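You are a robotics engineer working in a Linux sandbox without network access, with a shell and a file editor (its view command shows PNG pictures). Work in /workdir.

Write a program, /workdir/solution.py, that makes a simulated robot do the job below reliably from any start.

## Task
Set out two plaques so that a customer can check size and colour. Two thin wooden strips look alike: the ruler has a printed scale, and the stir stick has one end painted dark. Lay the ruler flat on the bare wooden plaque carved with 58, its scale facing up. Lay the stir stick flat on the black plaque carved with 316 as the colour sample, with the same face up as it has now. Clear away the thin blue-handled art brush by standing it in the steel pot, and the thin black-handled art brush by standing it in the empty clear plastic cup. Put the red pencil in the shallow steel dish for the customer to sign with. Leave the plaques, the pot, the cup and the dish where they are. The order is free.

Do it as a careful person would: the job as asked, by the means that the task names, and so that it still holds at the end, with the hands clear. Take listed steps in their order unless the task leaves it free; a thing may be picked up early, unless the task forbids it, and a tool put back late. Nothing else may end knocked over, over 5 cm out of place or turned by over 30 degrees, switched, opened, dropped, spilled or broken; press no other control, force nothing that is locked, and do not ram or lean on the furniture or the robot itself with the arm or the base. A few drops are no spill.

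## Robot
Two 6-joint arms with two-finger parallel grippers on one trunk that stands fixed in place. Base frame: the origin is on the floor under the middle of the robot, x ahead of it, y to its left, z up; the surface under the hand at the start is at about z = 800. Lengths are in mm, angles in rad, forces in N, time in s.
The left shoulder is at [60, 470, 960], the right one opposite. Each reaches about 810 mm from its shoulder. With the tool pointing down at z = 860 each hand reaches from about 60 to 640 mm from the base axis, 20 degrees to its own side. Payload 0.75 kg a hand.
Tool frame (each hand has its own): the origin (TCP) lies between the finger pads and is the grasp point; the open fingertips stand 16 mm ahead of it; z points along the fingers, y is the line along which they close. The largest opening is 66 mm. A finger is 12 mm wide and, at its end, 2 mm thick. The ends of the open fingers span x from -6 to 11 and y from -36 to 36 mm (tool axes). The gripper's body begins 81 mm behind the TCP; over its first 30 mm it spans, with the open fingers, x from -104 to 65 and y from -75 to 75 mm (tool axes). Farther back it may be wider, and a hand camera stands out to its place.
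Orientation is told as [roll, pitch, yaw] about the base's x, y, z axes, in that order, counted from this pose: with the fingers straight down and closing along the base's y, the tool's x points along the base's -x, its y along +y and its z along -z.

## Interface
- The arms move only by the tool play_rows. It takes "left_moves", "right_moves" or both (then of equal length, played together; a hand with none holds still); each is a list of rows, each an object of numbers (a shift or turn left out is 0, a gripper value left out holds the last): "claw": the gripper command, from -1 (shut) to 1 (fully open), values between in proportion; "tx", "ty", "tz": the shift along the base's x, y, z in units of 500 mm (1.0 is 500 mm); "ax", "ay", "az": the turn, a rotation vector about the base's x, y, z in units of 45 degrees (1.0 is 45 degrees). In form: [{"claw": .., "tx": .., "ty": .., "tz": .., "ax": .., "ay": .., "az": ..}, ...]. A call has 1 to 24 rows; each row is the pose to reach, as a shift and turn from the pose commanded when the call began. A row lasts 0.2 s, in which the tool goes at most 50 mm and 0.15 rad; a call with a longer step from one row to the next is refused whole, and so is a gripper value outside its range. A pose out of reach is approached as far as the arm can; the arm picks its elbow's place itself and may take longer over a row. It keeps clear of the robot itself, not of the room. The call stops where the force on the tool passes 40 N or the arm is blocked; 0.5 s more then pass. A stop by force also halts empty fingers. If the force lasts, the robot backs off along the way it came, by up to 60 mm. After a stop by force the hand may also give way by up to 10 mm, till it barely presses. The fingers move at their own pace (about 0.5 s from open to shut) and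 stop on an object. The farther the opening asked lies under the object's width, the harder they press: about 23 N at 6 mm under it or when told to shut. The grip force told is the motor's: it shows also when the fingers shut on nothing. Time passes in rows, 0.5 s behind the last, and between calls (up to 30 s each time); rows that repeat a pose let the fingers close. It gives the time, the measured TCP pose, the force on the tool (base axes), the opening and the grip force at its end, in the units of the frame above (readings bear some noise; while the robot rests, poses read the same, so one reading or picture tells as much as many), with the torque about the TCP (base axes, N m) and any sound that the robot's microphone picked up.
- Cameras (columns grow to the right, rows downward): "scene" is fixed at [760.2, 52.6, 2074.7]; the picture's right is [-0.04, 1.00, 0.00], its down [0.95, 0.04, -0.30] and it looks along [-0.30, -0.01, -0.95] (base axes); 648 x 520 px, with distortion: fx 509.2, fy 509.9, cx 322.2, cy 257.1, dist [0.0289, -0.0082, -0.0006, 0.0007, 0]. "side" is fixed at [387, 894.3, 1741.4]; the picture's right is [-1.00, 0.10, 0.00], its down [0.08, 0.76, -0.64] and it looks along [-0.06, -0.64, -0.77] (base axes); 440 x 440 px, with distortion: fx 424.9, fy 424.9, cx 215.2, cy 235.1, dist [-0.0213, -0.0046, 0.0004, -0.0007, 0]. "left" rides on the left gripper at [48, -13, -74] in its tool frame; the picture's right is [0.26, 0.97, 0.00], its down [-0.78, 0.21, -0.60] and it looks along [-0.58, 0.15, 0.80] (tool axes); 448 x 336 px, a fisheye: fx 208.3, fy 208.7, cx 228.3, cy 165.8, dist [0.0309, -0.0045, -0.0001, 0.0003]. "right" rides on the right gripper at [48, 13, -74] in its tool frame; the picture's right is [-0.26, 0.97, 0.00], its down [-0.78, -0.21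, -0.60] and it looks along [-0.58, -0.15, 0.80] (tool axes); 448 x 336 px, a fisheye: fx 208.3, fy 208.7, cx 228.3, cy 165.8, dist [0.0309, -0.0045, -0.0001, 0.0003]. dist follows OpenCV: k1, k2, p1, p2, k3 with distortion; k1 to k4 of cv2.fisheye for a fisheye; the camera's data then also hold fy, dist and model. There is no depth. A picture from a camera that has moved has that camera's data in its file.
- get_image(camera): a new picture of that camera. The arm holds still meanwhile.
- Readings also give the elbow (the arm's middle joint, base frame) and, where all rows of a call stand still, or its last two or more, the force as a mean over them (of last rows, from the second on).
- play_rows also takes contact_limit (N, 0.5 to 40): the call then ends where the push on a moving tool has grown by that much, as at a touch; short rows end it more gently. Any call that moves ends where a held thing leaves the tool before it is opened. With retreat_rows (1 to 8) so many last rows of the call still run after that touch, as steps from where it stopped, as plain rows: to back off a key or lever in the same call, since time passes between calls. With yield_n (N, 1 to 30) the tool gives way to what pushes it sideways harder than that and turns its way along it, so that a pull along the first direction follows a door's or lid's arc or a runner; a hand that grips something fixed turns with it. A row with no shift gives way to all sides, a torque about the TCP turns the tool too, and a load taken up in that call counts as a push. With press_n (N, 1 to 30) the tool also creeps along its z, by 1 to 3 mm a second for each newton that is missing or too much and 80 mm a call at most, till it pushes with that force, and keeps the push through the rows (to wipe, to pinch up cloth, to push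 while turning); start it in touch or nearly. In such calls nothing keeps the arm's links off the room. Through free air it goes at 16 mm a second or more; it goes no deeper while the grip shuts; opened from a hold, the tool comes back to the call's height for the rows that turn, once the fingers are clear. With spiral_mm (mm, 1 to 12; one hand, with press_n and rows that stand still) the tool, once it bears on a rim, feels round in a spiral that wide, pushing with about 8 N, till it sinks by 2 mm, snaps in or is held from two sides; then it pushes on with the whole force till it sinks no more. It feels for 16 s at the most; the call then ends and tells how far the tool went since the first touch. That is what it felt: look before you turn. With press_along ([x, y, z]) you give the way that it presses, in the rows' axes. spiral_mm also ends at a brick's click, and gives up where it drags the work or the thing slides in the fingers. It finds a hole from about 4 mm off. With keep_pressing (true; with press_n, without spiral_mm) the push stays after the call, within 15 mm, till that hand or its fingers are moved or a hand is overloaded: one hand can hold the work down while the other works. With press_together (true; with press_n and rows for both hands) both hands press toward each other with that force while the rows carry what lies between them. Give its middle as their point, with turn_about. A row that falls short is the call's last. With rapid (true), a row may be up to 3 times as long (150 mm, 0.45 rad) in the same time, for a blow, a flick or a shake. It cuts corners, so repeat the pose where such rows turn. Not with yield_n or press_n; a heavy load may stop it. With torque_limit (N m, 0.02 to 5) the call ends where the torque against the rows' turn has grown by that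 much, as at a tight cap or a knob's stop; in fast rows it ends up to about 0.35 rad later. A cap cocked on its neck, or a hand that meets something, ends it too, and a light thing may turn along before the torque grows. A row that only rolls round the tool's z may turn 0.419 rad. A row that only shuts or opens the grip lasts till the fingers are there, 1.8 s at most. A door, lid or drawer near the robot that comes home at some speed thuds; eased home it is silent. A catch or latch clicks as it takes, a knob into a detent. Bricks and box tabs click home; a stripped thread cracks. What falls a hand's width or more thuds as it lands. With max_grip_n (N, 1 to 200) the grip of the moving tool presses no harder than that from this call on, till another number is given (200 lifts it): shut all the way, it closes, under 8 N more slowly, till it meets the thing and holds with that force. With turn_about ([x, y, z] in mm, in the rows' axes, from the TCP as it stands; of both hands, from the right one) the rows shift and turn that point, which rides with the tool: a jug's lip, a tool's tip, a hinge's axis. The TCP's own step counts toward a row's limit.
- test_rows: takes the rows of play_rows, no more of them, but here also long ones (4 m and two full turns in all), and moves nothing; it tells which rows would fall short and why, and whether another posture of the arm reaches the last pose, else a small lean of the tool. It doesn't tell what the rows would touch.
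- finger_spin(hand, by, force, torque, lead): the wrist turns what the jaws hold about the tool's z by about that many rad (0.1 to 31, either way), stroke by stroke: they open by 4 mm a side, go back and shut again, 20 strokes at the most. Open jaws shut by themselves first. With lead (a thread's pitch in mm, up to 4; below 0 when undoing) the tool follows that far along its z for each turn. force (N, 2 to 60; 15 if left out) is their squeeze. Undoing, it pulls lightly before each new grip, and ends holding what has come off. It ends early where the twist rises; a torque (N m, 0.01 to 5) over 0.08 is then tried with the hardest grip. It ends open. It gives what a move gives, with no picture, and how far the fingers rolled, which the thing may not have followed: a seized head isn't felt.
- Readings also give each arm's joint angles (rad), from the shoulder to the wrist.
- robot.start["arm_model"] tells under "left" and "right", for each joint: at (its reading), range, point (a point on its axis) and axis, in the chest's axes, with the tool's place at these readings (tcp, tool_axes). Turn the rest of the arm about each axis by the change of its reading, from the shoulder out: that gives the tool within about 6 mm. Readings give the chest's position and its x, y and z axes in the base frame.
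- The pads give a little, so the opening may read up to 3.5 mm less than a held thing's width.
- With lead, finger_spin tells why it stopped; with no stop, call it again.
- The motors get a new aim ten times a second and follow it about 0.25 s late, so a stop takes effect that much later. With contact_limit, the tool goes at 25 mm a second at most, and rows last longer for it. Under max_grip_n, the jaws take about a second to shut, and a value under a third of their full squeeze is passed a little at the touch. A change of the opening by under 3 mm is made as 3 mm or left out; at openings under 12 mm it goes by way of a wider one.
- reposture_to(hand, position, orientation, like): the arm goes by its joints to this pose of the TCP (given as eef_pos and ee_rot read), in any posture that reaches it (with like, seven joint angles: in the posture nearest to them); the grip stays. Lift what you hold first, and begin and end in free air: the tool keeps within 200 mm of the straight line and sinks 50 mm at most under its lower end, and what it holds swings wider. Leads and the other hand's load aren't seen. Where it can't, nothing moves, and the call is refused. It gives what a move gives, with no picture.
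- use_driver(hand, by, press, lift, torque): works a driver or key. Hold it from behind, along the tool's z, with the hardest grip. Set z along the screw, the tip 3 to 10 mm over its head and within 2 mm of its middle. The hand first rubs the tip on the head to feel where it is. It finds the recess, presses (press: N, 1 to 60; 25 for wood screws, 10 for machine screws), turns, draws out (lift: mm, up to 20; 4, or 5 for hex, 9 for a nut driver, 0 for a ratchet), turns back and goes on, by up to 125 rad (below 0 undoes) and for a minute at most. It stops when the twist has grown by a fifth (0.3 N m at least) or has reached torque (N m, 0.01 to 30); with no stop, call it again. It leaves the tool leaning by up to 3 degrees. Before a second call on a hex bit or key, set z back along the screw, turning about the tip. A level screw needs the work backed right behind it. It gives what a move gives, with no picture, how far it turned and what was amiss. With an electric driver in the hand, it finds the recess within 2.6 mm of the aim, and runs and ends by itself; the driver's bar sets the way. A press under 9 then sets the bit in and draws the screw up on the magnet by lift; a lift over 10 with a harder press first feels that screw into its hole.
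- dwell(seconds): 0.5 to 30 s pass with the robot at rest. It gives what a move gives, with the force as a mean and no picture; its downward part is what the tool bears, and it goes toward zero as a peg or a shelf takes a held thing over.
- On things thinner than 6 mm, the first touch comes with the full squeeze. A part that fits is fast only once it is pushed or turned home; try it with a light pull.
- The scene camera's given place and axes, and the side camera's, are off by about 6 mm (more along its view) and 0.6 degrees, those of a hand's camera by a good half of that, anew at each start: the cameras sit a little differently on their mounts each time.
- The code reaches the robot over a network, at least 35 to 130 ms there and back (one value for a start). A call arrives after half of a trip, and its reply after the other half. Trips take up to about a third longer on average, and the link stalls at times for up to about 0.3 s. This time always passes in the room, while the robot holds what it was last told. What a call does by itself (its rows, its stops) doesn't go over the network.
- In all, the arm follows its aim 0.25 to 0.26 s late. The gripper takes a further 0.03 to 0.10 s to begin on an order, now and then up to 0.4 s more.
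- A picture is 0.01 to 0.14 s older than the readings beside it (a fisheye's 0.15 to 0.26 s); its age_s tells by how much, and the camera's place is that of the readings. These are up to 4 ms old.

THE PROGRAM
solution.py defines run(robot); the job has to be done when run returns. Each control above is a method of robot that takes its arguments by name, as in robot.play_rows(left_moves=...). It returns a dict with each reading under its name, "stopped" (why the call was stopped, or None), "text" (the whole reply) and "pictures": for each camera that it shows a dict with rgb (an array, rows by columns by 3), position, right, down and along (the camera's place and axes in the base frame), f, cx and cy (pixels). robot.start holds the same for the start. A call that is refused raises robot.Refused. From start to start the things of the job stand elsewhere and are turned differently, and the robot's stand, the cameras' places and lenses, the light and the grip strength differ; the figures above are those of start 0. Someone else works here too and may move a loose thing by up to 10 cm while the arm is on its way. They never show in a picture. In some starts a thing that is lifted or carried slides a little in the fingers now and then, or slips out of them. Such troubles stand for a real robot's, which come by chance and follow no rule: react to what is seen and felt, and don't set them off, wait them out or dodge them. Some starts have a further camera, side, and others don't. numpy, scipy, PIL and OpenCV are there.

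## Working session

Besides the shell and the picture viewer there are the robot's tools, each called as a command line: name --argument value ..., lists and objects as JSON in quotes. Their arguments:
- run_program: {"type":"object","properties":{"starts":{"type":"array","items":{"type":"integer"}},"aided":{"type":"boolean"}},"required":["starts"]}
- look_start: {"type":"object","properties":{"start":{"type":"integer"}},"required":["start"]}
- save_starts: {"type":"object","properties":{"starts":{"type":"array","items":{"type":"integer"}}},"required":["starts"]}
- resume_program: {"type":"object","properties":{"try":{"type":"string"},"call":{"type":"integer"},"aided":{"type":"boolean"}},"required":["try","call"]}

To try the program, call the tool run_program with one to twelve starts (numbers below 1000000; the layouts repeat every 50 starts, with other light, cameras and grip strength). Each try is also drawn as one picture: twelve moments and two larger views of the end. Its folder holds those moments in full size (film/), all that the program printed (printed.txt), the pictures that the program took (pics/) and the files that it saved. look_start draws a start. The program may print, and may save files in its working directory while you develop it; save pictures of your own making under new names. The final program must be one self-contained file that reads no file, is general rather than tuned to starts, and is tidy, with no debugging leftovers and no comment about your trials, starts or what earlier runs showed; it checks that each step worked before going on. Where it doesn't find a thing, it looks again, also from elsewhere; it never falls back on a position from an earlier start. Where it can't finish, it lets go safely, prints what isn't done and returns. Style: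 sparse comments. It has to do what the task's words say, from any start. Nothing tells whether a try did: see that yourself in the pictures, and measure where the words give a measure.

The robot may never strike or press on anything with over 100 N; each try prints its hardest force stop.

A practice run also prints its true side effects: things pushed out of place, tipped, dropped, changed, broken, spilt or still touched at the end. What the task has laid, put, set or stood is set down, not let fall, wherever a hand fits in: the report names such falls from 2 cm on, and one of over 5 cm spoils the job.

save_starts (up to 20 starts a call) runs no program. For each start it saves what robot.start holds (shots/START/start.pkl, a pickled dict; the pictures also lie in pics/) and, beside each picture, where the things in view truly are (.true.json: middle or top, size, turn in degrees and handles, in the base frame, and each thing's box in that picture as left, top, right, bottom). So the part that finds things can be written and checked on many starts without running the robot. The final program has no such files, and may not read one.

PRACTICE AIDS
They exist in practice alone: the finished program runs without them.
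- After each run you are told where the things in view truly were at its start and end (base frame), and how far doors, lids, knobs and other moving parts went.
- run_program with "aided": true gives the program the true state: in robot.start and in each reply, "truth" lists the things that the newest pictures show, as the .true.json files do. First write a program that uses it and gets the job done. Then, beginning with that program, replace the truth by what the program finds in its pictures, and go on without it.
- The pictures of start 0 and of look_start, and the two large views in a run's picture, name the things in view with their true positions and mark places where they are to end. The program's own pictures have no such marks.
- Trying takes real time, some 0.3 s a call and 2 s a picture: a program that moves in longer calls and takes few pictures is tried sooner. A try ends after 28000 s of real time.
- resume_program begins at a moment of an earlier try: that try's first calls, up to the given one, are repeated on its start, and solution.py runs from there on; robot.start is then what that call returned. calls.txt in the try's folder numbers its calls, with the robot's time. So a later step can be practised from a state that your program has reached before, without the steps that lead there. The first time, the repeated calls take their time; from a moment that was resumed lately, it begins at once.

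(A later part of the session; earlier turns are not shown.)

```bash
cd /workdir; ls; ls runs dev src; wc -l src/*.py; cat src/a_geometry.py
```

```text
dev
pics
runs
shots
solution.py
src
start0
view
dev:
boot.pkl
boot.py
build.py
c1.py
exp1.py
exp2.py
fing.py
fing2.py
fit2.py
fitpost.py
hy.py
m.py
mont.py
ortho.py
post.pkl
post2.pkl
replay.py
shapes.py
shapes2.py
sol.py
src_old
t2.py
tplan.py
tr.py
trace.py
truth.py
tsearch.py
tw.py
tw2.py
tw3.py
v1.py
v2.py

runs:
003_start0
004_start1
004_start18
005_start0
006_start1
006_start2
006_start3
006_start4
replay

src:
a_geometry.py
b_things.py
c_search.py
d_world.py
e_plan.py
f_arm.py
g_job.py
  216 src/a_geometry.py
  208 src/b_things.py
  188 src/c_search.py
  294 src/d_world.py
  236 src/e_plan.py
   90 src/f_arm.py
  144 src/g_job.py
 1376 total
"""Lays the ruler and the stir stick on their plaques, stands the brushes and puts the pencil in the dish.

The scene camera finds the things. The hand cameras follow their edges, which also tells where the
hands truly are, and every grasp and release is steered by that. Lengths in mm, angles in rad.
"""
import collections
import copy
import dataclasses
import functools
import itertools

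import cv2
import numpy as np
from scipy import ndimage
from scipy.spatial.transform import Rotation

TABLE = 800.0
UP = np.array([0.0, 0.0, 1.0])
DOWN = np.diag([-1.0, 1.0, -1.0])
SIDE = {"left": -1, "right": 1}


# ---------------------------------------------------------------- geometry

def rot(vector):
    return Rotation.from_rotvec(vector).as_matrix()


def turn_of(matrix):
    return Rotation.from_matrix(np.array(matrix)).as_rotvec()


def rot_about(axis, angle):
    i, j = (axis + 1) % 3, (axis + 2) % 3
    R = np.zeros(np.shape(angle) + (3, 3))
    R[..., axis, axis] = 1
    R[..., i, i] = R[..., j, j] = np.cos(angle)
    R[..., j, i], R[..., i, j] = np.sin(angle), -np.sin(angle)
    return R


rot_x, rot_y, rot_z = (functools.partial(rot_about, axis) for axis in range(3))


def norm(vector):
    return np.linalg.norm(vector, axis=-1)


def unit(vector):
    return vector / np.maximum(norm(vector), 1e-9)[..., None]


def dots(a, b):
    return (a * b).sum(-1)


def vectors(*parts):
    return np.stack(np.broadcast_arrays(*parts), -1).astype(float)


def combinations(*choices):
    return np.array(list(itertools.product(*choices)), float).T


class Pose:
    """A place and three axes, the columns of R; or an array of such poses."""

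    def __init__(self, p, R):
        self.p = np.asarray(p, float)
        self.R = np.broadcast_to(R, self.p.shape + (3,))

    def __getitem__(self, index):
        return Pose(self.p[index], self.R[index])

    def __matmul__(self, inner):
        return Pose(self.p + dots(self.R, inner.p[..., None, :]), self.R @ inner.R)

    def inverse(self):
        back = np.swapaxes(self.R, -1, -2)
        return Pose(-dots(back, self.p[..., None, :]), back)

    def place(self, points):
        return np.asarray(points) @ np.swapaxes(self.R, -1, -2) + (self.p if self.p.ndim == 1 else self.p[..., None, :])

    def local(self, points):
        return (np.asarray(points) - self.p) @ self.R

    def shifted(self, shift):
        return Pose(self.p + shift, self.R)

    def twisted(self, twist):
        return Pose(self.p + twist[:3], rot(twist[3:]) @ self.R)

    def twist_to(self, end):
        return np.r_[end.p - self.p, turn_of(end.R @ self.R.T)]


class View:
    """A picture with its lens and the camera's pose."""

    def __init__(self, picture):
        self.rgb = picture["rgb"].astype(np.float32)
        self.pose = Pose(picture["position"], Rotation.from_matrix(
            np.column_stack([picture["right"], picture["down"], picture["along"]])).as_matrix())
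        self.focal = np.array([picture["f"], picture.get("fy", picture["f"])])
        self.middle = np.array([picture["cx"], picture["cy"]])
        self.dist = np.r_[picture.get("dist", []), np.zeros(5)]
        self.fisheye = picture.get("model") == "fisheye"

    def at(self, pose):
        view = copy.copy(self)
        view.pose = pose
        return view

    def project(self, points):
        x, y, z = np.moveaxis(self.pose.local(points), -1, 0)
        k = self.dist
        if self.fisheye:
            r = np.maximum(np.hypot(x, y), 1e-9)
            angle = np.minimum(np.arctan2(r, z), 1.7)
            scale = angle * np.polyval([k[3], k[2], k[1], k[0], 1], angle ** 2) / r
            u, v = x * scale, y * scale
        else:
            a, b = (np.clip(c / np.maximum(z, 1), -1.5, 1.5) for c in (x, y))
            r2 = a * a + b * b
            scale = np.polyval([k[4], k[1], k[0], 1], r2)
            u = a * scale + 2 * k[2] * a * b + k[3] * (r2 + 2 * a * a)
            v = b * scale + k[2] * (r2 + 2 * b * b) + 2 * k[3] * a * b
        return np.stack([u, v], -1) * self.focal + self.middle

    def shows(self, pixels, margin=4):
        size = np.array(self.rgb.shape[1::-1])
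        inside = ((pixels > margin) & (pixels < size - 1 - margin)).all(-1)
        if self.fisheye:
            inside &= np.linalg.norm(pixels - self.middle, axis=-1) < size[0] / 2 - margin
        return inside

    def colours(self, pixels):
        flat = pixels.reshape(len(pixels), -1, 2).astype(np.float32)
        colours = cv2.remap(self.rgb, flat[..., 0], flat[..., 1], cv2.INTER_LINEAR, borderMode=cv2.BORDER_REPLICATE)
        return colours.reshape(*pixels.shape[:-1], 3)


# ---------------------------------------------------------------- the arms' kinematics and shape

UPPER_ARM, FOREARM, HAND, BEND = 305.9, 300.0, 199.7, 0.1974
LOWEST, HIGHEST = np.array([[-2.0, -1.5, 0.62, -2.0, 0.4, -2.8], [2.0, 1.12, 2.95, 2.0, 2.08, 2.8]])
FINGERTIP = np.array([3.7, 0, 16.3])


def other(hand):
    return "left" if hand == "right" else "right"


def shoulder(hand):
    return np.array([60.0, -470.0 * SIDE[hand], 960.0])


def skeleton(hand, joints):
    """The elbow, the wrist and the tool's pose."""
    q, side = np.moveaxis(joints, -1, 0), SIDE[hand]
    fore = rot_z(side * q[0]) @ rot_y(q[1] + q[2])
    elbow = shoulder(hand) + UPPER_ARM * (rot_z(side * q[0]) @ rot_y(q[1] + BEND))[..., 2]
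    wrist = elbow + FOREARM * fore[..., 2]
    R = fore @ rot_z(side * q[3]) @ rot_y(q[4]) @ rot_z(side * q[5])
    return elbow, wrist, Pose(wrist + HAND * R[..., 2], R)


def tool_at(hand, joints):
    return skeleton(hand, joints)[2]


def joints_for(hand, tool):
    """The joint angles for a tool pose; the arm is stretched out toward one that is too far."""
    wrist, side = tool.p - HAND * tool.R[..., 2] - shoulder(hand), SIDE[hand]
    bend = np.arccos(np.clip((dots(wrist, wrist) - UPPER_ARM ** 2 - FOREARM ** 2) / (2 * UPPER_ARM * FOREARM), -1, 1))
    lean = np.arctan2(norm(wrist[..., :2]), wrist[..., 2]) - np.arctan2(FOREARM * np.sin(bend), UPPER_ARM + FOREARM * np.cos(bend))
    heading = np.arctan2(wrist[..., 1], wrist[..., 0])
    M = rot_y(-lean - bend) @ rot_z(-heading) @ tool.R
    return vectors(side * heading, lean - BEND, bend + BEND, side * np.arctan2(M[..., 1, 2], M[..., 0, 2]),
                   np.arccos(np.clip(M[..., 2, 2], -1, 1)), side * np.arctan2(M[..., 2, 1], -M[..., 2, 0]))


def strain(joints):
    """What a posture costs; infinite outside the range in which the arm works well."""
    beyond = np.maximum(np.stack([(1.15 - joints[..., 2]) / 0.25, (0.8 - joints[..., 4]) / 0.25,
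                                  (np.abs(joints[..., 5]) - 2.4) / 0.3, np.abs(joints[..., 3]) / 1.5]), 0)
    return np.where(((joints > LOWEST) & (joints < HIGHEST)).all(-1), (beyond ** 2).sum(0), np.inf)


def gripper_balls(opening):
    """Balls (x, y, z, radius) that cover the gripper, in the tool frame."""
    finger = np.array([[0, 1.4, 15, 1.4], [3.7, 1.4, 15, 1.4], [7.4, 1.4, 15, 1.4], [-1, 3, 8, 3], [7, 3, 8, 3],
                       [-2.5, 5, -2, 5], [7, 5, -2, 5], [-4, 8, -15, 8], [7, 8, -15, 8], [-5, 14, -32, 14],
                       [8, 14, -32, 14], [-8, 20, -58, 21], [8, 20, -58, 21], [8, 38, -58, 20]]) + [0, opening / 2, 0, 0]
    body = [[0, y, -100, 27] for y in (-54, -27, 0, 27, 54)] + [
        [45, -14, -88, 24], [45, 14, -88, 24], [42, 0, -122, 28], [-50, 0, -116, 30], [-80, -10, -106, 28],
        [-80, 10, -106, 28], [0, 0, -130, 42], [0, 0, -165, 42]]
    return np.vstack([finger, finger * [1, -1, 1, 1], body])


def arm_balls(hand, joints, opening):
    """The middles and radii of balls that cover the gripper and the forearm."""
    elbow, wrist, tool = skeleton(hand, joints)
    balls = gripper_balls(opening)
    fore = wrist[..., None, :] + np.linspace(0, 1, 9)[:, None] * (elbow - wrist)[..., None, :]
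    return np.concatenate([tool.place(balls[:, :3]), fore], -2), np.r_[balls[:, 3], [42] * 9]


def first_hit(eye, rays, middles, radii):
    """How far each ray runs before it meets one of the balls."""
    along = rays @ (middles - eye).T
    hit = (dots(middles - eye, middles - eye) - along ** 2 < radii ** 2) & (along > 0)
    return np.where(hit, along, np.inf).min(1)
```

```bash
cd /workdir; cat src/b_things.py src/c_search.py
```

```text
# ---------------------------------------------------------------- the things and their outlines

# Colour mixes in which a thing is darker than the table.
WARM, COLD, GREY = np.array([-0.6, 0, 1]), np.array([1, 0, -0.4]), np.full(3, 0.25)


class Edges:
    """Points on an outline, with its direction, the way out of the thing and the mix that shows it.

    An edge is a SIDE or an END against the table, a MARK within the thing, FAINT or against ANY ground.
    """

    FIELDS = ("point", "along", "out", "mix", "kind")
    SIDE, END, MARK, FAINT, ANY = range(5)

    def __init__(self, point, along, out, mix, kind=SIDE):
        count = len(point)
        self.point, self.along, self.out, self.mix = (np.broadcast_to(v, (count, 3)) for v in (point, along, out, mix))
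        self.kind = np.broadcast_to(kind, count).copy()

    def __getitem__(self, chosen):
        return Edges(*(getattr(self, field)[chosen] for field in self.FIELDS))

    @staticmethod
    def join(parts):
        return Edges(*(np.concatenate([getattr(part, field) for part in parts]) for field in Edges.FIELDS))


class Thing:
    """Something that rests on the table or on a plaque; x is its long axis, its origin is at its foot."""

    faint = False

    def __init__(self, name):
        self.name = name
        self.pose = None
        self.floor = TABLE
        self.settled = False


class Slab(Thing):
    def __init__(self, name, length, width, height, jagged=0):
        super().__init__(name)
        self.length, self.width, self.height, self.jagged = length, width, height, jagged

    def edges(self, view):
        eye, x, y = view.pose.p, self.pose.R[:, 0], self.pose.R[:, 1]
        sides = [(x, y, self.length - 2 * self.jagged, self.width, Edges.SIDE)]
        if not self.jagged:
            sides.append((y, x, self.width, self.length, Edges.END))
        parts = []
        for (along, across, length, width, kind), sign in itertools.product(sides, (-1, 1)):
            middle = self.pose.p + sign * across * width / 2
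            if (eye - middle) @ across * sign < 0:
                middle = middle + self.height * self.pose.R[:, 2]
            spots = np.linspace(5 - length / 2, length / 2 - 5, int(length / 6))
            parts.append(Edges(middle + np.outer(spots, along), along, sign * across, WARM, kind))
        return Edges.join(parts)

    def distance(self, points):
        half = np.array([self.length, self.width, self.height]) / 2
        beyond = np.abs(self.pose.local(points) - half * UP) - half
        return norm(np.maximum(beyond, 0)) + np.minimum(beyond.max(-1), 0)

    def crossing(self, eye, rays):
        eye, rays = self.pose.local(eye), rays @ self.pose.R
        reach = (np.linspace(0, self.height, 3) - eye[2]) / np.minimum(rays[:, 2:], -0.01)
        spots = np.abs(eye[:2] + reach[..., None] * rays[:, None, :2])
        return np.where((spots < np.array([self.length, self.width]) / 2 + 1.5).all(-1), reach, np.inf).min(1)

    def balls(self):
        x, y = combinations(np.linspace(-0.5, 0.5, 21) * (self.length - 4), np.array([-0.5, 0.5]) * (self.width - 4))
        return vectors(x, y, self.height / 2), np.full(len(x), self.height / 2)


class Rod(Thing):
    """profile: (place, radius) pairs; plain: spans of even colour; rings: (place, way out) where one ends."""

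    def __init__(self, name, profile, plain, rings):
        super().__init__(name)
        self.spots, self.radii = np.array(profile, float).T
        self.plain, self.rings = plain, rings
        self.length = self.spots[-1] - self.spots[0]
        self.width = self.height = 2 * self.radii.max()

    def radius(self, spot):
        return np.interp(spot, self.spots, self.radii)

    def axis(self, spots):
        return self.pose.place(np.outer(spots, [1, 0, 0]) + UP * self.height / 2)

    def edges(self, view):
        eye, x, parts = view.pose.p, self.pose.R[:, 0], []
        for start, end, mix in self.plain:
            spots = np.arange(start, end, 6.0)
            middle = self.axis(spots)
            across = unit(np.cross(x, middle - eye))
            blur = 1.3 * norm(middle - eye) / view.focal[0]
            radius = (self.radius(spots) ** 4 + blur ** 4) ** 0.25
            for out in (across, -across):
                parts.append(Edges(middle + out * radius[:, None], x, out, mix))
        for spot, sign, mix in self.rings:
            middle = self.axis([spot])[0]
            across = unit(np.cross(x, middle - eye))
            points = middle + np.outer([-0.35, 0, 0.35], across) * self.radius(spot) + np.cross(x, across) * self.radius(spot) * 0.85
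            parts.append(Edges(points, across * 0.2, sign * x, mix, Edges.END if spot == self.spots[0] else Edges.MARK))
        return Edges.join(parts)

    def distance(self, points):
        local = self.pose.local(points) - UP * self.height / 2
        spot = np.clip(local[..., 0], self.spots[0], self.spots[-1])
        local[..., 0] -= spot
        return norm(local) - self.radius(spot)

    def crossing(self, eye, rays):
        spots = np.arange(self.spots[0], self.spots[-1], 3.0)
        return first_hit(eye, rays, self.axis(spots), self.radius(spots) + 2)

    def balls(self):
        spots = np.linspace(self.spots[0], self.spots[-1], 21)
        return vectors(spots, 0, self.height / 2), self.radius(spots)


class Vessel(Thing):
    def __init__(self, name, foot, rim, height, clear=False):
        super().__init__(name)
        self.foot, self.rim, self.height, self.faint = foot, rim, height, clear
        self.length = self.width = 2 * rim

    def edges(self, view):
        parts = []
        for radius, height in [(self.rim, self.height)] + [(self.foot, 0)] * self.faint:
            angles = np.linspace(0, 2 * np.pi, int(radius * 1.1), endpoint=False)
            out = np.column_stack([np.cos(angles), np.sin(angles), 0 * angles])
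            ring = Edges(self.pose.p + radius * out + height * UP, np.cross(UP, out), out, GREY, Edges.FAINT if self.faint else Edges.SIDE)
            parts.append(ring[unit(view.pose.p - ring.point)[:, 2] > 0.35])
        return Edges.join(parts)

    def distance(self, points):
        local = np.asarray(points) - self.pose.p
        beside = vectors(norm(local[..., :2]) - self.foot, local[..., 2])
        wall = np.array([self.rim - self.foot, self.height])
        return norm(beside - np.clip(beside @ wall / (wall @ wall), 0, 1)[..., None] * wall)

    def crossing(self, eye, rays):
        shares = np.linspace(0, 1, 12)
        reach = (TABLE + self.height * shares - eye[2]) / np.minimum(rays[:, 2:], -0.01)
        radial = norm(eye[:2] + reach[..., None] * rays[:, None, :2] - self.pose.p[:2])
        return np.where((radial < self.foot + (self.rim - self.foot) * shares + 1.5) & (reach > 0), reach, np.inf).min(1)


class Border(Thing):
    """An edge of the table, which lies on its +y side."""

    height = 0
    length = 0

    def edges(self, view):
        spots = np.arange(-self.length / 2, self.length / 2, 9.0)
        edges = Edges(self.pose.place(np.outer(spots, [1, 0, 0])), self.pose.R[:, 0], self.pose.R[:, 1], GREY)
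        return edges[np.full(len(spots), self.pose.local(view.pose.p)[1] > 0)]

    def crossing(self, eye, rays):
        reach = (TABLE - eye[2]) / np.minimum(rays[:, 2], -0.01)
        return np.where(self.pose.local(eye + reach[:, None] * rays)[:, 1] < 1.5, reach, np.inf)


def make_things():
    brush = [(-112.5, 1.4), (-80, 2.5), (-40, 3.5), (0, 4.2), (25, 4.5), (40, 4.2), (53, 3.6), (85, 3.2), (95, 3.2), (112.5, 1.1)]
    pencil = [(-86, 3.7), (71, 3.7), (86, 0.6)]

    def art_brush(name, mix):
        return Rod(name, brush, [(-104, 50, mix), (89, 106, WARM)], [(-112.5, -1, mix), (85, -1, WARM)])

    things = [
        Slab("ruler", 312, 34, 3), Slab("stir stick", 300, 27, 4),
        Slab("bare plaque", 399, 130, 19, jagged=32), Slab("black plaque", 399, 130, 19, jagged=32),
        art_brush("blue brush", COLD), art_brush("black brush", GREY),
        Rod("pencil", pencil, [(-59, 69, WARM)], [(-65, -1, WARM), (71, 1, WARM)]),
        Vessel("pot", 40, 40, 105), Vessel("cup", 35, 46.5, 85, clear=True), Vessel("dish", 64, 74.5, 41),
        Border("near edge"), Border("side edge")]
    return {thing.name: thing for thing in things}


def finger_edges(opening):
    """The outline of both fingertips as the hand's camera sees it, in the tool frame."""
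    parts = []
    for sign in (-1, 1):
        corners = (np.array([[15, 15.55, -15], [8.6, 2.75, 16], [8.3, 0.2, 16.3], [-1.16, 0.2, 16.3], [-13.9, 3.6, -20]])
                   + [0, opening / 2, 0]) * [1, sign, 1]
        for start, end, count, out in ((0, 1, 8, [1, sign, 0.5]), (2, 3, 4, [0, -sign, 0]), (3, 4, 8, [0, -sign, 0])):
            a, b = corners[start], corners[end]
            points = a + np.outer(np.linspace(0.15, 0.85, count), b - a)
            parts.append(Edges(points, unit(b - a), unit(np.array(out, float)), GREY))
    return Edges.join(parts)


def finger_mask(view, tool, opening):
    """Pixels that the fingers may cover."""
    mask = np.zeros(view.rgb.shape[:2], np.uint8)
    for sign in (-1, 1):
        hull = np.array([[8.6, 0, 16.3], [-1.2, 0, 16.3], [8.6, 3, 16], [15, 16, -15], [21, 28, -32], [27, 45, -45],
                         [24, 60, -70], [-14, 3, -20], [-26, 5, -55], [-30, 5, -80], [20, 0, -50], [0, 50, -90]])
        pixels = view.project(tool.place((hull + [0, opening / 2, 0]) * [1, sign, 1]))
        cv2.fillConvexPoly(mask, cv2.convexHull(pixels.round().astype(np.int32)), 1)
    return cv2.dilate(mask, np.ones((9, 9), np.uint8)) > 0


# ---------------------------------------------------------------- finding the things from above

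def ramp(value, low, high):
    return np.clip((value - float(low)) / float(high - low), 0, 1)


class TopView:
    """The table as seen straight from above, in colours relative to its own white."""

    CELL = 2.5
    XS, YS = np.arange(150, 880, CELL), np.arange(-800, 780, CELL)
    GRID = np.stack(np.meshgrid(XS, YS, indexing="ij"), -1)

    def __init__(self, view):
        self.view = view
        rgb, self.seen = self.level(TABLE + 3)
        self.white = self.fit_white(rgb)
        self.rgb = np.where(self.seen[..., None], rgb / self.white, 0.5).astype(np.float32)
        red, green, blue = np.moveaxis(self.rgb, -1, 0)
        self.bare = (self.rgb.min(-1) > 0.72) & (np.ptp(self.rgb, axis=-1) < 0.1)

    def level(self, height):
        pixels = self.view.project(np.dstack([self.GRID, np.full(self.GRID.shape[:2], height)]))
        return self.view.colours(pixels), self.view.shows(pixels, 1)

    def fit_white(self, rgb):
        x, y = np.moveaxis((self.GRID - self.GRID.mean((0, 1))) / 700, -1, 0)
        terms = np.stack([1 + 0 * x, x, y, x * x, x * y, y * y], -1)
        few, colours = terms[::4, ::4][self.seen[::4, ::4]], rgb[::4, ::4][self.seen[::4, ::4]]
        white = np.median(colours[colours.min(1) >= np.percentile(colours.min(1), 65)], 0)
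        for tolerance in (0.2, 0.1, 0.06):
            table = (np.abs(colours / white - 1) < tolerance).all(1)
            factors = np.linalg.lstsq(few[table], colours[table], rcond=None)[0]
            white = few @ factors
        return np.maximum(terms @ factors, 20)

    def cell(self, points):
        index = np.round((np.asarray(points)[..., :2] - self.GRID[0, 0]) / self.CELL).astype(int)
        return tuple(np.moveaxis(np.clip(index, 0, np.array(self.seen.shape) - 1), -1, 0))

    def room(self, thing):
        """How far it is from each cell to anything but bare table and that thing."""
        own = thing.distance(np.dstack([self.GRID, np.full(self.seen.shape, TABLE)])) < 10
        return ndimage.distance_transform_edt(ndimage.binary_closing(self.bare | own, np.ones((4, 4)))) * self.CELL

    def border(self, axis):
        """The line where the table begins along x (0) or y (1): its middle, direction and length."""
        table = np.moveaxis(ndimage.binary_opening(self.bare, np.ones((9, 9))), axis, 0)
        grid, seen = np.moveaxis(self.GRID, axis, 0), np.moveaxis(self.seen, axis, 0)
        first, lines = table.argmax(0), np.arange(table.shape[1])
        real = (first > 2) & seen[np.maximum(first - 3, 0), lines]
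        points = grid[first, lines][real]
        if len(points) < 60:
            return None
        best = np.zeros(len(points), bool)
        for a, b in np.random.default_rng(0).choice(len(points), (60, 2)):
            way = unit(points[b] - points[a])
            near = np.abs((points - points[a]) @ [-way[1], way[0]]) < 4
            if abs(way[1 - axis]) > 0.9 and near.sum() > best.sum():
                best = near
        if best.sum() < 60:
            return None
        way = np.linalg.svd(points[best] - points[best].mean(0), full_matrices=False)[2][0]
        way *= np.sign(-way[1] if axis == 0 else way[0])
        reach = np.percentile((points[best] - points[best].mean(0)) @ way, [2, 98])
        middle = points[best].mean(0) + way * reach.mean()
        return np.r_[middle, np.arctan2(way[1], way[0])], np.ptp(reach)

    def long_things(self, things):
        """The best (score, x, y, yaw) for each of the plaques, strips and rods, over all turns."""
        rows, columns = self.seen.shape
        best = {thing.name: (-np.inf,) for thing in things}
        eye = self.view.pose.p
        for degrees in np.arange(0, 180, 3.0) if things else ():
            c, s = np.cos(np.radians(degrees)), np.sin(np.radians(degrees))
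            size = np.array([abs(c) * rows + abs(s) * columns, abs(s) * rows + abs(c) * columns]).astype(int)
            back = np.array([[s, c, 0], [c, -s, 0]])
            back[:, 2] = np.array([columns, rows]) / 2 - back[:, :2] @ size / 2
            turned = cv2.warpAffine(self.rgb, back, tuple(size.tolist()), flags=cv2.INTER_LINEAR | cv2.WARP_INVERSE_MAP,
                                    borderValue=(0.5, 0.5, 0.5))
            patterns = Patterns(turned, self.CELL)
            for thing in things:
                for half_turns, score in enumerate(patterns.scores(thing.name)):
                    _, top, _, spot = cv2.minMaxLoc(score)
                    if top > best[thing.name][0]:
                        place = self.GRID[0, 0] + (back @ np.r_[spot, 1])[::-1] * self.CELL
                        place += (eye[:2] - place) * (0.7 * thing.height - 3) / (eye[2] - TABLE)
                        best[thing.name] = (top, *place, np.radians(degrees + 180 * half_turns))
        return best

    def vessel(self, vessel):
        """The best (score, x, y, yaw) for a round thing, from its rim and the shade inside it."""
        rgb = (self.level(TABLE + vessel.height)[0] / self.white).astype(np.float32)
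        grey = cv2.GaussianBlur(rgb.mean(-1), (0, 0), 0.8)
        slope = [cv2.Sobel(grey, cv2.CV_32F, *order, scale=1 / 8) for order in ((0, 1), (1, 0))]
        full = 0.012 if vessel.faint else 0.05
        votes, angles = np.zeros_like(grey), np.linspace(0, 2 * np.pi, 48, endpoint=False)
        for c, s in zip(np.cos(angles).tolist(), np.sin(angles).tolist()):
            outward, around = slope[0] * c + slope[1] * s, np.abs(slope[1] * c - slope[0] * s)
            vote = ramp((np.abs(outward) if vessel.faint else outward) - 1.5 * around, 0, full)
            votes += shift(vote, s * vessel.rim / self.CELL, c * vessel.rim / self.CELL) / len(angles)
        disc = cv2.getStructuringElement(cv2.MORPH_ELLIPSE, (int(1.8 * vessel.rim / self.CELL) | 1,) * 2).astype(np.float32)

        def inside(image):
            return cv2.filter2D(image, -1, disc / disc.sum())

        shade = inside(grey)
        if vessel.faint:
            spread = np.sqrt(np.maximum(inside(grey ** 2) - shade ** 2, 0))
            fits = ramp(shade, 0.6, 0.72) * ramp(shade, 1.0, 0.96) * ramp(spread, 0.17, 0.11)
        else:
            fits = ramp(shade, 0.95, 0.8) * ramp(shade, 0.12, 0.2)
        _, top, _, (column, row) = cv2.minMaxLoc(votes * fits * ramp(inside(np.ptp(rgb, axis=-1)), 0.16, 0.1))
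        return top, self.XS[row], self.YS[column], 0.0


def shift(image, right, down):
    """The image as read so many pixels to the right and down."""
    matrix = np.array([[1, 0, right], [0, 1, down]], float)
    return cv2.warpAffine(image, matrix, image.shape[1::-1], flags=cv2.INTER_LINEAR | cv2.WARP_INVERSE_MAP,
                          borderMode=cv2.BORDER_REPLICATE)


class Patterns:
    """How well each long thing matches a top view, lying along its rows."""

    def __init__(self, rgb, cell):
        self.cell = cell
        self.red, self.green, self.blue = cv2.split(rgb)

    def wood(self):
        return ramp((self.red - self.blue) / (self.red + 0.1), 0.07, 0.17) * ramp(self.red, 0.35, 0.55)

    def dark(self):
        return ramp(self.red, 0.7, 0.45)

    def warm_line(self):
        return self.line(self.red - self.blue, 0.15)

    def blue_line(self):
        return self.line(self.blue - self.red, 0.1)

    def box(self, image, start, end, width=0, aside=0):
        size = round(abs(end - start) / self.cell) | 1, round(width / self.cell) | 1
        mean = image if size == (1, 1) else cv2.blur(image, size)
        return np.roll(mean, (-round(aside / self.cell), -round((start + end) / 2 / self.cell)), (0, 1))

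    def band(self, image, width, flank):
        return self.box(image, 0, 0, width) - (self.box(image, 0, 0, 0, flank) + self.box(image, 0, 0, 0, -flank)) / 2

    def line(self, image, full):
        flanks = np.maximum(self.box(image, 0, 0, 0, 8), self.box(image, 0, 0, 0, -8))
        return ramp(cv2.dilate(image, np.ones((2, 1))) - flanks, 0.2 * full, full)

    def two_parts(self, first, first_span, second, second_span, share):
        return [share * self.box(first, *way * np.array(first_span)) + (1 - share) * self.box(second, *way * np.array(second_span))
                for way in (1, -1)]

    def scores(self, name):
        """One map, or one for each way round if the ends are unlike."""
        box = self.box
        if name == "ruler":
            beyond = np.maximum(self.wood, self.dark)
            ends = box(beyond, 160, 180, 27) + box(beyond, -180, -160, 27)
            return [box(self.band(self.wood, 27, 25), -156, 156) - 0.15 * ends]
        if name == "stir stick":
            return self.two_parts(self.band(self.wood, 20, 21), (-150, 62), self.band(self.dark, 20, 21), (68, 150), 0.6)
        if name == "bare plaque":
            ends = box(self.wood, 183, 225, 120) + box(self.wood, -225, -183, 120)
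            return [box(self.band(self.wood, 120, 73), -183, 183) - 0.15 * ends]
        if name == "black plaque":
            solid = np.maximum(self.dark, self.wood)
            ends = np.minimum(box(self.dark, 125, 183, 120), box(self.dark, -183, -125, 120))
            digits = ramp(box(self.wood, -100, 100, 100), 0.05, 0.2)
            return [(box(self.band(solid, 120, 73), -183, 183) + ends + digits) / 3]
        if name == "pencil":
            return self.two_parts(self.line(self.red - self.green, 0.14), (-65, 71), self.warm_line, (72, 82), 0.94)
        if name == "blue brush":
            handle = self.blue_line
        else:
            handle = self.line(1 - self.red, 0.3) * (1 - self.blue_line) * (1 - self.warm_line)
        return self.two_parts(handle, (-105, 53), self.warm_line, (86, 108), 0.75)
```

```bash
cd /workdir; cat src/d_world.py
```

```text
# ---------------------------------------------------------------- what is known, refined by every picture

def spread(shift_mm, turn_degrees):
    return np.r_[np.broadcast_to(shift_mm, 3), np.radians(np.broadcast_to(turn_degrees, 3))]


@dataclasses.dataclass
class Match:
    """How much of an outline was found in a picture, and how much of it should have been in view."""

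    found: float = 0.0
    expected: float = 0.0

    def confirms(self, share, least):
        return self.expected >= least and self.found >= share * self.expected

    def refutes(self, share, least):
        return self.expected >= least and self.found < share * self.expected


class World:
    """A Kalman filter over the things' poses, the cameras' mounts and the errors of the arms' readings."""

    ARM = np.r_[np.radians([1.3, 0.4, 0.4, 4.0, 2.4, 2.8]), 7, 7, 3]
    DRIFT = spread(1.6, 0.35)
    IN_HAND = spread([2.0, 0.4, 1.0], [1.5, 2.0, 0.8])
    SLIDE = spread([2.5, 0.1, 1.0], [0.5, 1.5, 0.3])
    FOUND = np.array([5.0, 5.0, 0.03])
    UNSTEADY = np.array([0.3, 0.3, 0.001])

    def __init__(self, mounts):
        self.things = make_things()
        self.mounts = mounts
        self.readings, self.openings, self.grips = {}, {}, {}
        self.held = dict.fromkeys(SIDE)
        sigmas = {"scene": spread([5, 5, 10], 0.5), "fringe": [0.25]}
        for hand in SIDE:
            sigmas.update({(hand, "arm"): self.ARM, (hand, "drift"): self.DRIFT,
                           (hand, "mount"): spread(3.2, 0.2), (hand, "grip"): self.IN_HAND})
        sigmas.update(dict.fromkeys(self.things, self.FOUND))
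        ends = np.cumsum([len(sigma) for sigma in sigmas.values()])
        self.at = {key: slice(end - len(sigma), end) for (key, sigma), end in zip(sigmas.items(), ends)}
        self.x = np.zeros(ends[-1])
        self.P = np.diag(np.concatenate(list(sigmas.values())) ** 2)
        self.rng = np.random.default_rng(0)
        # The joints' offsets mostly cancel at the fingertips where the tool points down.
        for hand, place in itertools.product(SIDE, ([350, 400, 900], [450, 150, 900])):
            rows = self.error_rows(hand, joints_for(hand, Pose(np.multiply(place, [1, -SIDE[hand], 1]), DOWN)))
            self.measure(rows[:3], np.zeros(3), 5.0)

    def measure(self, rows, surprise, noise):
        gain = self.P @ rows.T @ np.linalg.inv(rows @ self.P @ rows.T + noise ** 2 * np.eye(len(rows)))
        self.x = self.x + gain @ surprise
        self.P = self.P - gain @ rows @ self.P

    def reset(self, key, value, sigma):
        part = self.at[key]
        self.x[part] = value
        self.P[part, :] = self.P[:, part] = 0
        self.P[part, part] = np.diag(np.square(sigma))

    def loosen(self, key, sigma):
        self.P[self.at[key], self.at[key]] += np.diag(np.square(sigma))

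    def put(self, thing, place, floor=TABLE):
        """Starts to follow a thing at (x, y, yaw)."""
        self.reset(thing.name, place, self.FOUND)
        thing.floor, thing.pose, thing.settled = floor, Pose([*place[:2], floor], rot_z(place[2])), False

    def take(self, hand, thing):
        self.held[hand], self.grips[hand] = thing, self.tool(hand).inverse() @ thing.pose
        self.reset((hand, "grip"), 0, self.IN_HAND)

    def grip(self, hand):
        """The held thing's pose in the tool frame."""
        slide = self.x[self.at[hand, "grip"]]
        return Pose(slide[:3], rot(slide[3:])) @ self.grips[hand]

    def error_rows(self, hand, joints):
        """How the true tool lies off the read one, as a twist that is linear in the state."""
        tools = tool_at(hand, joints + 1e-5 * np.eye(7, 6))
        turns = np.column_stack([tools[6].twist_to(tools[joint]) for joint in range(6)]) * 1e5
        rows = np.zeros((6, len(self.x)))
        rows[:, self.at[hand, "arm"]] = np.hstack([turns, np.eye(6, 3)])
        rows[:, self.at[hand, "drift"]] = np.eye(6)
        return rows

    def joints(self, hand):
        return joints_for(hand, self.readings[hand])

    def tool(self, hand):
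        return self.readings[hand].twisted(self.error_rows(hand, self.joints(hand)) @ self.x)

    def reading_for(self, hand, tool):
        """The joint angles that are read when the tool truly has this pose."""
        joints = joints_for(hand, tool)
        for _ in range(3):
            joints = joints_for(hand, tool.twisted(-self.error_rows(hand, joints) @ self.x))
        return joints

    def known(self):
        return [thing for thing in self.things.values() if thing.pose]

    def lying(self):
        return [thing for thing in self.known() if not thing.settled and thing not in self.held.values()]

    def refresh(self):
        for thing in self.lying():
            x, y, yaw = self.x[self.at[thing.name]]
            thing.pose = Pose([x, y, thing.floor], rot_z(yaw))
        for hand, thing in self.held.items():
            if thing:
                thing.pose = self.tool(hand) @ self.grip(hand)

    def moved(self, hand, reading):
        """Part of a reading's error changes with the posture, so what was learnt of it fades along the way."""
        if hand in self.readings:
            twist = self.readings[hand].twist_to(reading)
            keep = np.exp(-norm(twist[:3]) / 500 - norm(twist[3:]) / 2.5)
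            part = self.at[hand, "drift"]
            self.x[part] *= keep
            self.P[part, :] *= keep
            self.P[:, part] *= keep
            self.loosen((hand, "drift"), self.DRIFT * np.sqrt(1 - keep ** 2))
        self.readings[hand] = reading
        self.refresh()

    def arm(self, hand):
        return arm_balls(hand, joints_for(hand, self.tool(hand)), self.openings[hand])

    def true_view(self, camera, view):
        if camera in SIDE:
            return view.at(self.tool(camera) @ self.mounts[camera].twisted(self.x[self.at[camera, "mount"]]))
        return view.at(view.pose.twisted(self.x[self.at[camera]]))

    def sight(self, camera, view):
        """A test that tells which points the camera sees past the arms."""
        arms = [self.arm(hand) for hand in SIDE if hand != camera]
        covered = finger_mask(view, self.tool(camera), self.openings[camera]) if camera in SIDE else None

        def sees(points):
            pixels, offsets = view.project(points), points - view.pose.p
            seen = view.shows(pixels)
            if covered is not None:
                column, row = np.where(seen[:, None], pixels, 0).astype(int).T
                seen &= ~covered[row, column]
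            for middles, radii in arms:
                seen &= first_hit(view.pose.p, unit(offsets), middles, radii + 4) > norm(offsets) + 15
            return seen
        return sees

    def standing_out(self, view, thing, edges):
        """The edge points that nothing hides and that stand out from what lies behind them."""
        offsets = edges.point + 3 * edges.out - view.pose.p
        rays = unit(offsets)
        met = np.min([np.where(rays[:, 2] < -0.15, np.inf, 1e6)] + [
            neighbour.crossing(view.pose.p, rays) for neighbour in self.known() if neighbour is not thing], 0)
        plain = np.isinf(met) | (edges.kind == Edges.MARK) | isinstance(thing, Vessel)
        if thing in self.held.values() or thing.floor > TABLE:
            edges.kind[~plain] = Edges.ANY
            plain[:] = True
        return edges[plain & (met > norm(offsets) - 3)]

    def expected(self, camera, view):
        """The edge points that the picture should show, and whose they are."""
        sees, parts, owners = self.sight(camera, view), [], []
        for thing in self.known():
            if not thing.settled and not (thing in self.held.values() and thing is not self.held.get(camera)):
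                edges = thing.edges(view)
                parts.append(self.standing_out(view, thing, edges[sees(edges.point)]))
                owners += [thing.name] * len(parts[-1].point)
        if camera in SIDE and not self.held[camera] and self.openings[camera] > 15:
            tool, tips = self.tool(camera), finger_edges(self.openings[camera])
            parts.append(Edges(tool.place(tips.point), tips.along @ tool.R.T, tips.out @ tool.R.T, tips.mix))
            owners += ["fingers"] * len(tips.point)
        return (Edges.join(parts), np.array(owners)) if owners else (None, None)

    def edge_search(self, camera, view):
        """For every expected edge point its pixel, its normal and how it shifts along that with the state."""
        edges, owners = self.expected(camera, view)
        if edges is None:
            return None
        pixels = view.project(edges.point)
        slopes = np.stack([view.project(edges.point + 0.1 * axis) - pixels for axis in np.eye(3)], -1) * 10
        along = np.einsum("nij,nj->ni", slopes, edges.along)
        normal = unit(along[:, ::-1] * [1, -1])
        normal *= np.sign(dots(np.einsum("nij,nj->ni", slopes, edges.out), normal))[:, None]
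        pull = np.einsum("ni,nij->nj", normal, slopes)

        def twist_rows(centre, axes=np.eye(3)):
            return np.hstack([pull @ axes, np.cross(edges.point - centre, pull) @ axes])

        J = np.zeros((len(pixels), len(self.x)))
        J[:, self.at["fringe"]] = ((edges.kind <= Edges.END) & (owners != "fingers"))[:, None]
        for thing in self.lying():
            J[:, self.at[thing.name]] = twist_rows(thing.pose.p)[:, [0, 1, 5]] * (owners == thing.name)[:, None]
        if camera in SIDE:
            tool, held = self.tool(camera), owners == getattr(self.held[camera], "name", "")
            J -= (twist_rows(tool.p) * ~(held | (owners == "fingers"))[:, None]) @ self.error_rows(camera, self.joints(camera))
            J[:, self.at[camera, "grip"]] = twist_rows(tool.p, tool.R) * held[:, None]
            J[:, self.at[camera, "mount"]] = -twist_rows(view.pose.p, tool.R)
        else:
            J[:, self.at[camera]] = -twist_rows(view.pose.p)
        pixels = pixels + normal * (J[:, self.at["fringe"]] @ self.x[self.at["fringe"]])[:, None]
        return EdgeSearch(view, edges, owners, pixels, normal, along, J, norm(pull))

    def look(self, camera, view):
        """Fits the state to a picture. Gives, for each thing in view, how much of its outline was there."""
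        self.reset("fringe", 0, [0.25])
        for thing in self.lying():
            self.loosen(thing.name, self.UNSTEADY)
        if self.held.get(camera):
            self.loosen((camera, "grip"), self.SLIDE)
        before, doubt, P = self.x.copy(), self.P, self.P
        inverse = np.linalg.inv(self.P)
        for step, reach in enumerate((None, None, 5, 3, 2, 2)):
            search = self.edge_search(camera, self.true_view(camera, view))
            if search is None:
                self.x = before
                self.refresh()
                return collections.defaultdict(Match)
            if reach is None:
                self.x = self.x + search.best_shift(doubt / 9 ** step, self.rng)
            else:
                offset, firm = search.nearest_edges(reach)
                change = np.zeros_like(self.x)
                for _ in range(5):
                    agree = firm / (1 + ((offset - search.J @ change) / (search.noise * reach / 2)) ** 2) ** 2
                    weight = agree * search.weight / search.noise ** 2
                    P = np.linalg.inv(inverse + search.J.T @ (weight[:, None] * search.J))
                    change = P @ (search.J.T @ (weight * offset) + inverse @ (before - self.x))
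                self.x = self.x + change
            self.refresh()
        self.P = (P + P.T) / 2
        self.search, self.agree = search, agree
        there = firm * (np.abs(offset - search.J @ change) < np.where(search.across, 2.5, 1.6) * search.noise)
        parts = {"all": search.owners != "fingers"}
        for name in self.things:
            parts[name], parts[name, "ends"] = search.owners == name, (search.owners == name) & search.across
        return {key: Match(there[part] @ search.weight[part], search.weight[part].sum()) for key, part in parts.items()}


class EdgeSearch:
    """Looks for the picture's edges across the expected ones."""

    def __init__(self, view, edges, owners, pixels, normal, along, J, scale):
        self.view, self.edges, self.owners = view, edges, owners
        self.pixels, self.normal, self.along, self.J = pixels, normal, along, J
        self.across = (edges.kind == Edges.END) | (edges.kind == Edges.MARK)
        self.weight = np.where(self.across, 1, np.clip(1.3 * norm(along), 0.02, 1))
        self.noise = np.hypot(np.where(edges.kind >= Edges.FAINT, 0.9, 0.6), 0.25 * scale)

    def strengths(self, reach):
        """Edge strength every half pixel across the outline; 1 is just clear of the picture's grain."""
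        offsets = np.arange(-reach - 2, reach + 2.1, 0.5)
        sideways = self.along * np.minimum(2, 2 / np.maximum(norm(self.along)[:, None], 1e-6))
        pixels = self.pixels[:, None] + offsets[:, None] * self.normal[:, None]
        colours = sum(self.view.colours(pixels + k * sideways[:, None]) for k in (-1, -0.5, 0, 0.5, 1)) / 5
        slopes = 2 * ndimage.gaussian_filter1d(colours, 1.6, order=1, axis=1)
        slope, kind = dots(slopes, self.edges.mix[:, None]), self.edges.kind[:, None]
        return offsets, np.select([kind == Edges.ANY, kind == Edges.FAINT, kind == Edges.SIDE],
                                  [norm(slopes) / 5, np.abs(slope) / 0.8, slope / 2.5], slope / 4)

    def best_shift(self, doubt, rng):
        """A random search along the most doubtful ways of the state, for when the outlines may be far off."""
        root = np.linalg.cholesky(doubt)
        _, sizes, ways = np.linalg.svd(np.sqrt(self.weight / self.weight.sum())[:, None] * self.J @ root, full_matrices=False)
        if sizes[0] < 0.8:
            return 0
        modes = root @ ways[:min(9, (sizes > 0.25).sum())].T
        effect = self.J @ modes
        blur = max(1.0, sizes[0] / 2.5)
        offsets, strength = self.strengths(int(min(45, 4 * sizes[0] + 4)))
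        strength = np.clip(strength / 2.5 - 0.2, 0, 1)
        mean, scatter, rows = np.zeros(modes.shape[1]), np.eye(modes.shape[1]), np.arange(len(effect))
        for width in np.geomspace(blur, 0.7, 8):
            wide = ndimage.gaussian_filter1d(ndimage.maximum_filter1d(strength, int(width) * 2 + 1, axis=1), 1.5 * width, axis=1)
            tries = mean + rng.standard_normal((1500, len(mean))) @ np.linalg.cholesky(scatter).T
            index = np.clip(((tries @ effect.T - offsets[0]) * 2 + 0.5).astype(int), 0, len(offsets) - 1)
            score = wide[rows, index] @ self.weight - 0.5 * dots(tries, tries)
            best = tries[np.argsort(-score)[:80]]
            mean, scatter = best.mean(0), 1.2 * np.atleast_2d(np.cov(best.T)) + 1e-6 * np.eye(len(mean))
        return modes @ mean

    def nearest_edges(self, reach):
        offsets, strength = self.strengths(reach)
        left, middle, right = strength[:, 2:-4], strength[:, 3:-3], strength[:, 4:-2]
        peak = (middle >= left) & (middle > right) & (middle > 1)
        pick = (peak * np.sqrt(np.abs(middle)) * np.exp(-0.5 * (offsets[3:-3] / reach) ** 2)).argmax(1)
        a, b, c = (values[np.arange(len(pick)), pick] for values in (left, middle, right))
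        fine = np.clip((a - c) / np.minimum(2 * (a - 2 * b + c), -1e-6), -0.5, 0.5)
        return offsets[3:-3][pick] + fine / 2, peak.any(1).astype(float)
```

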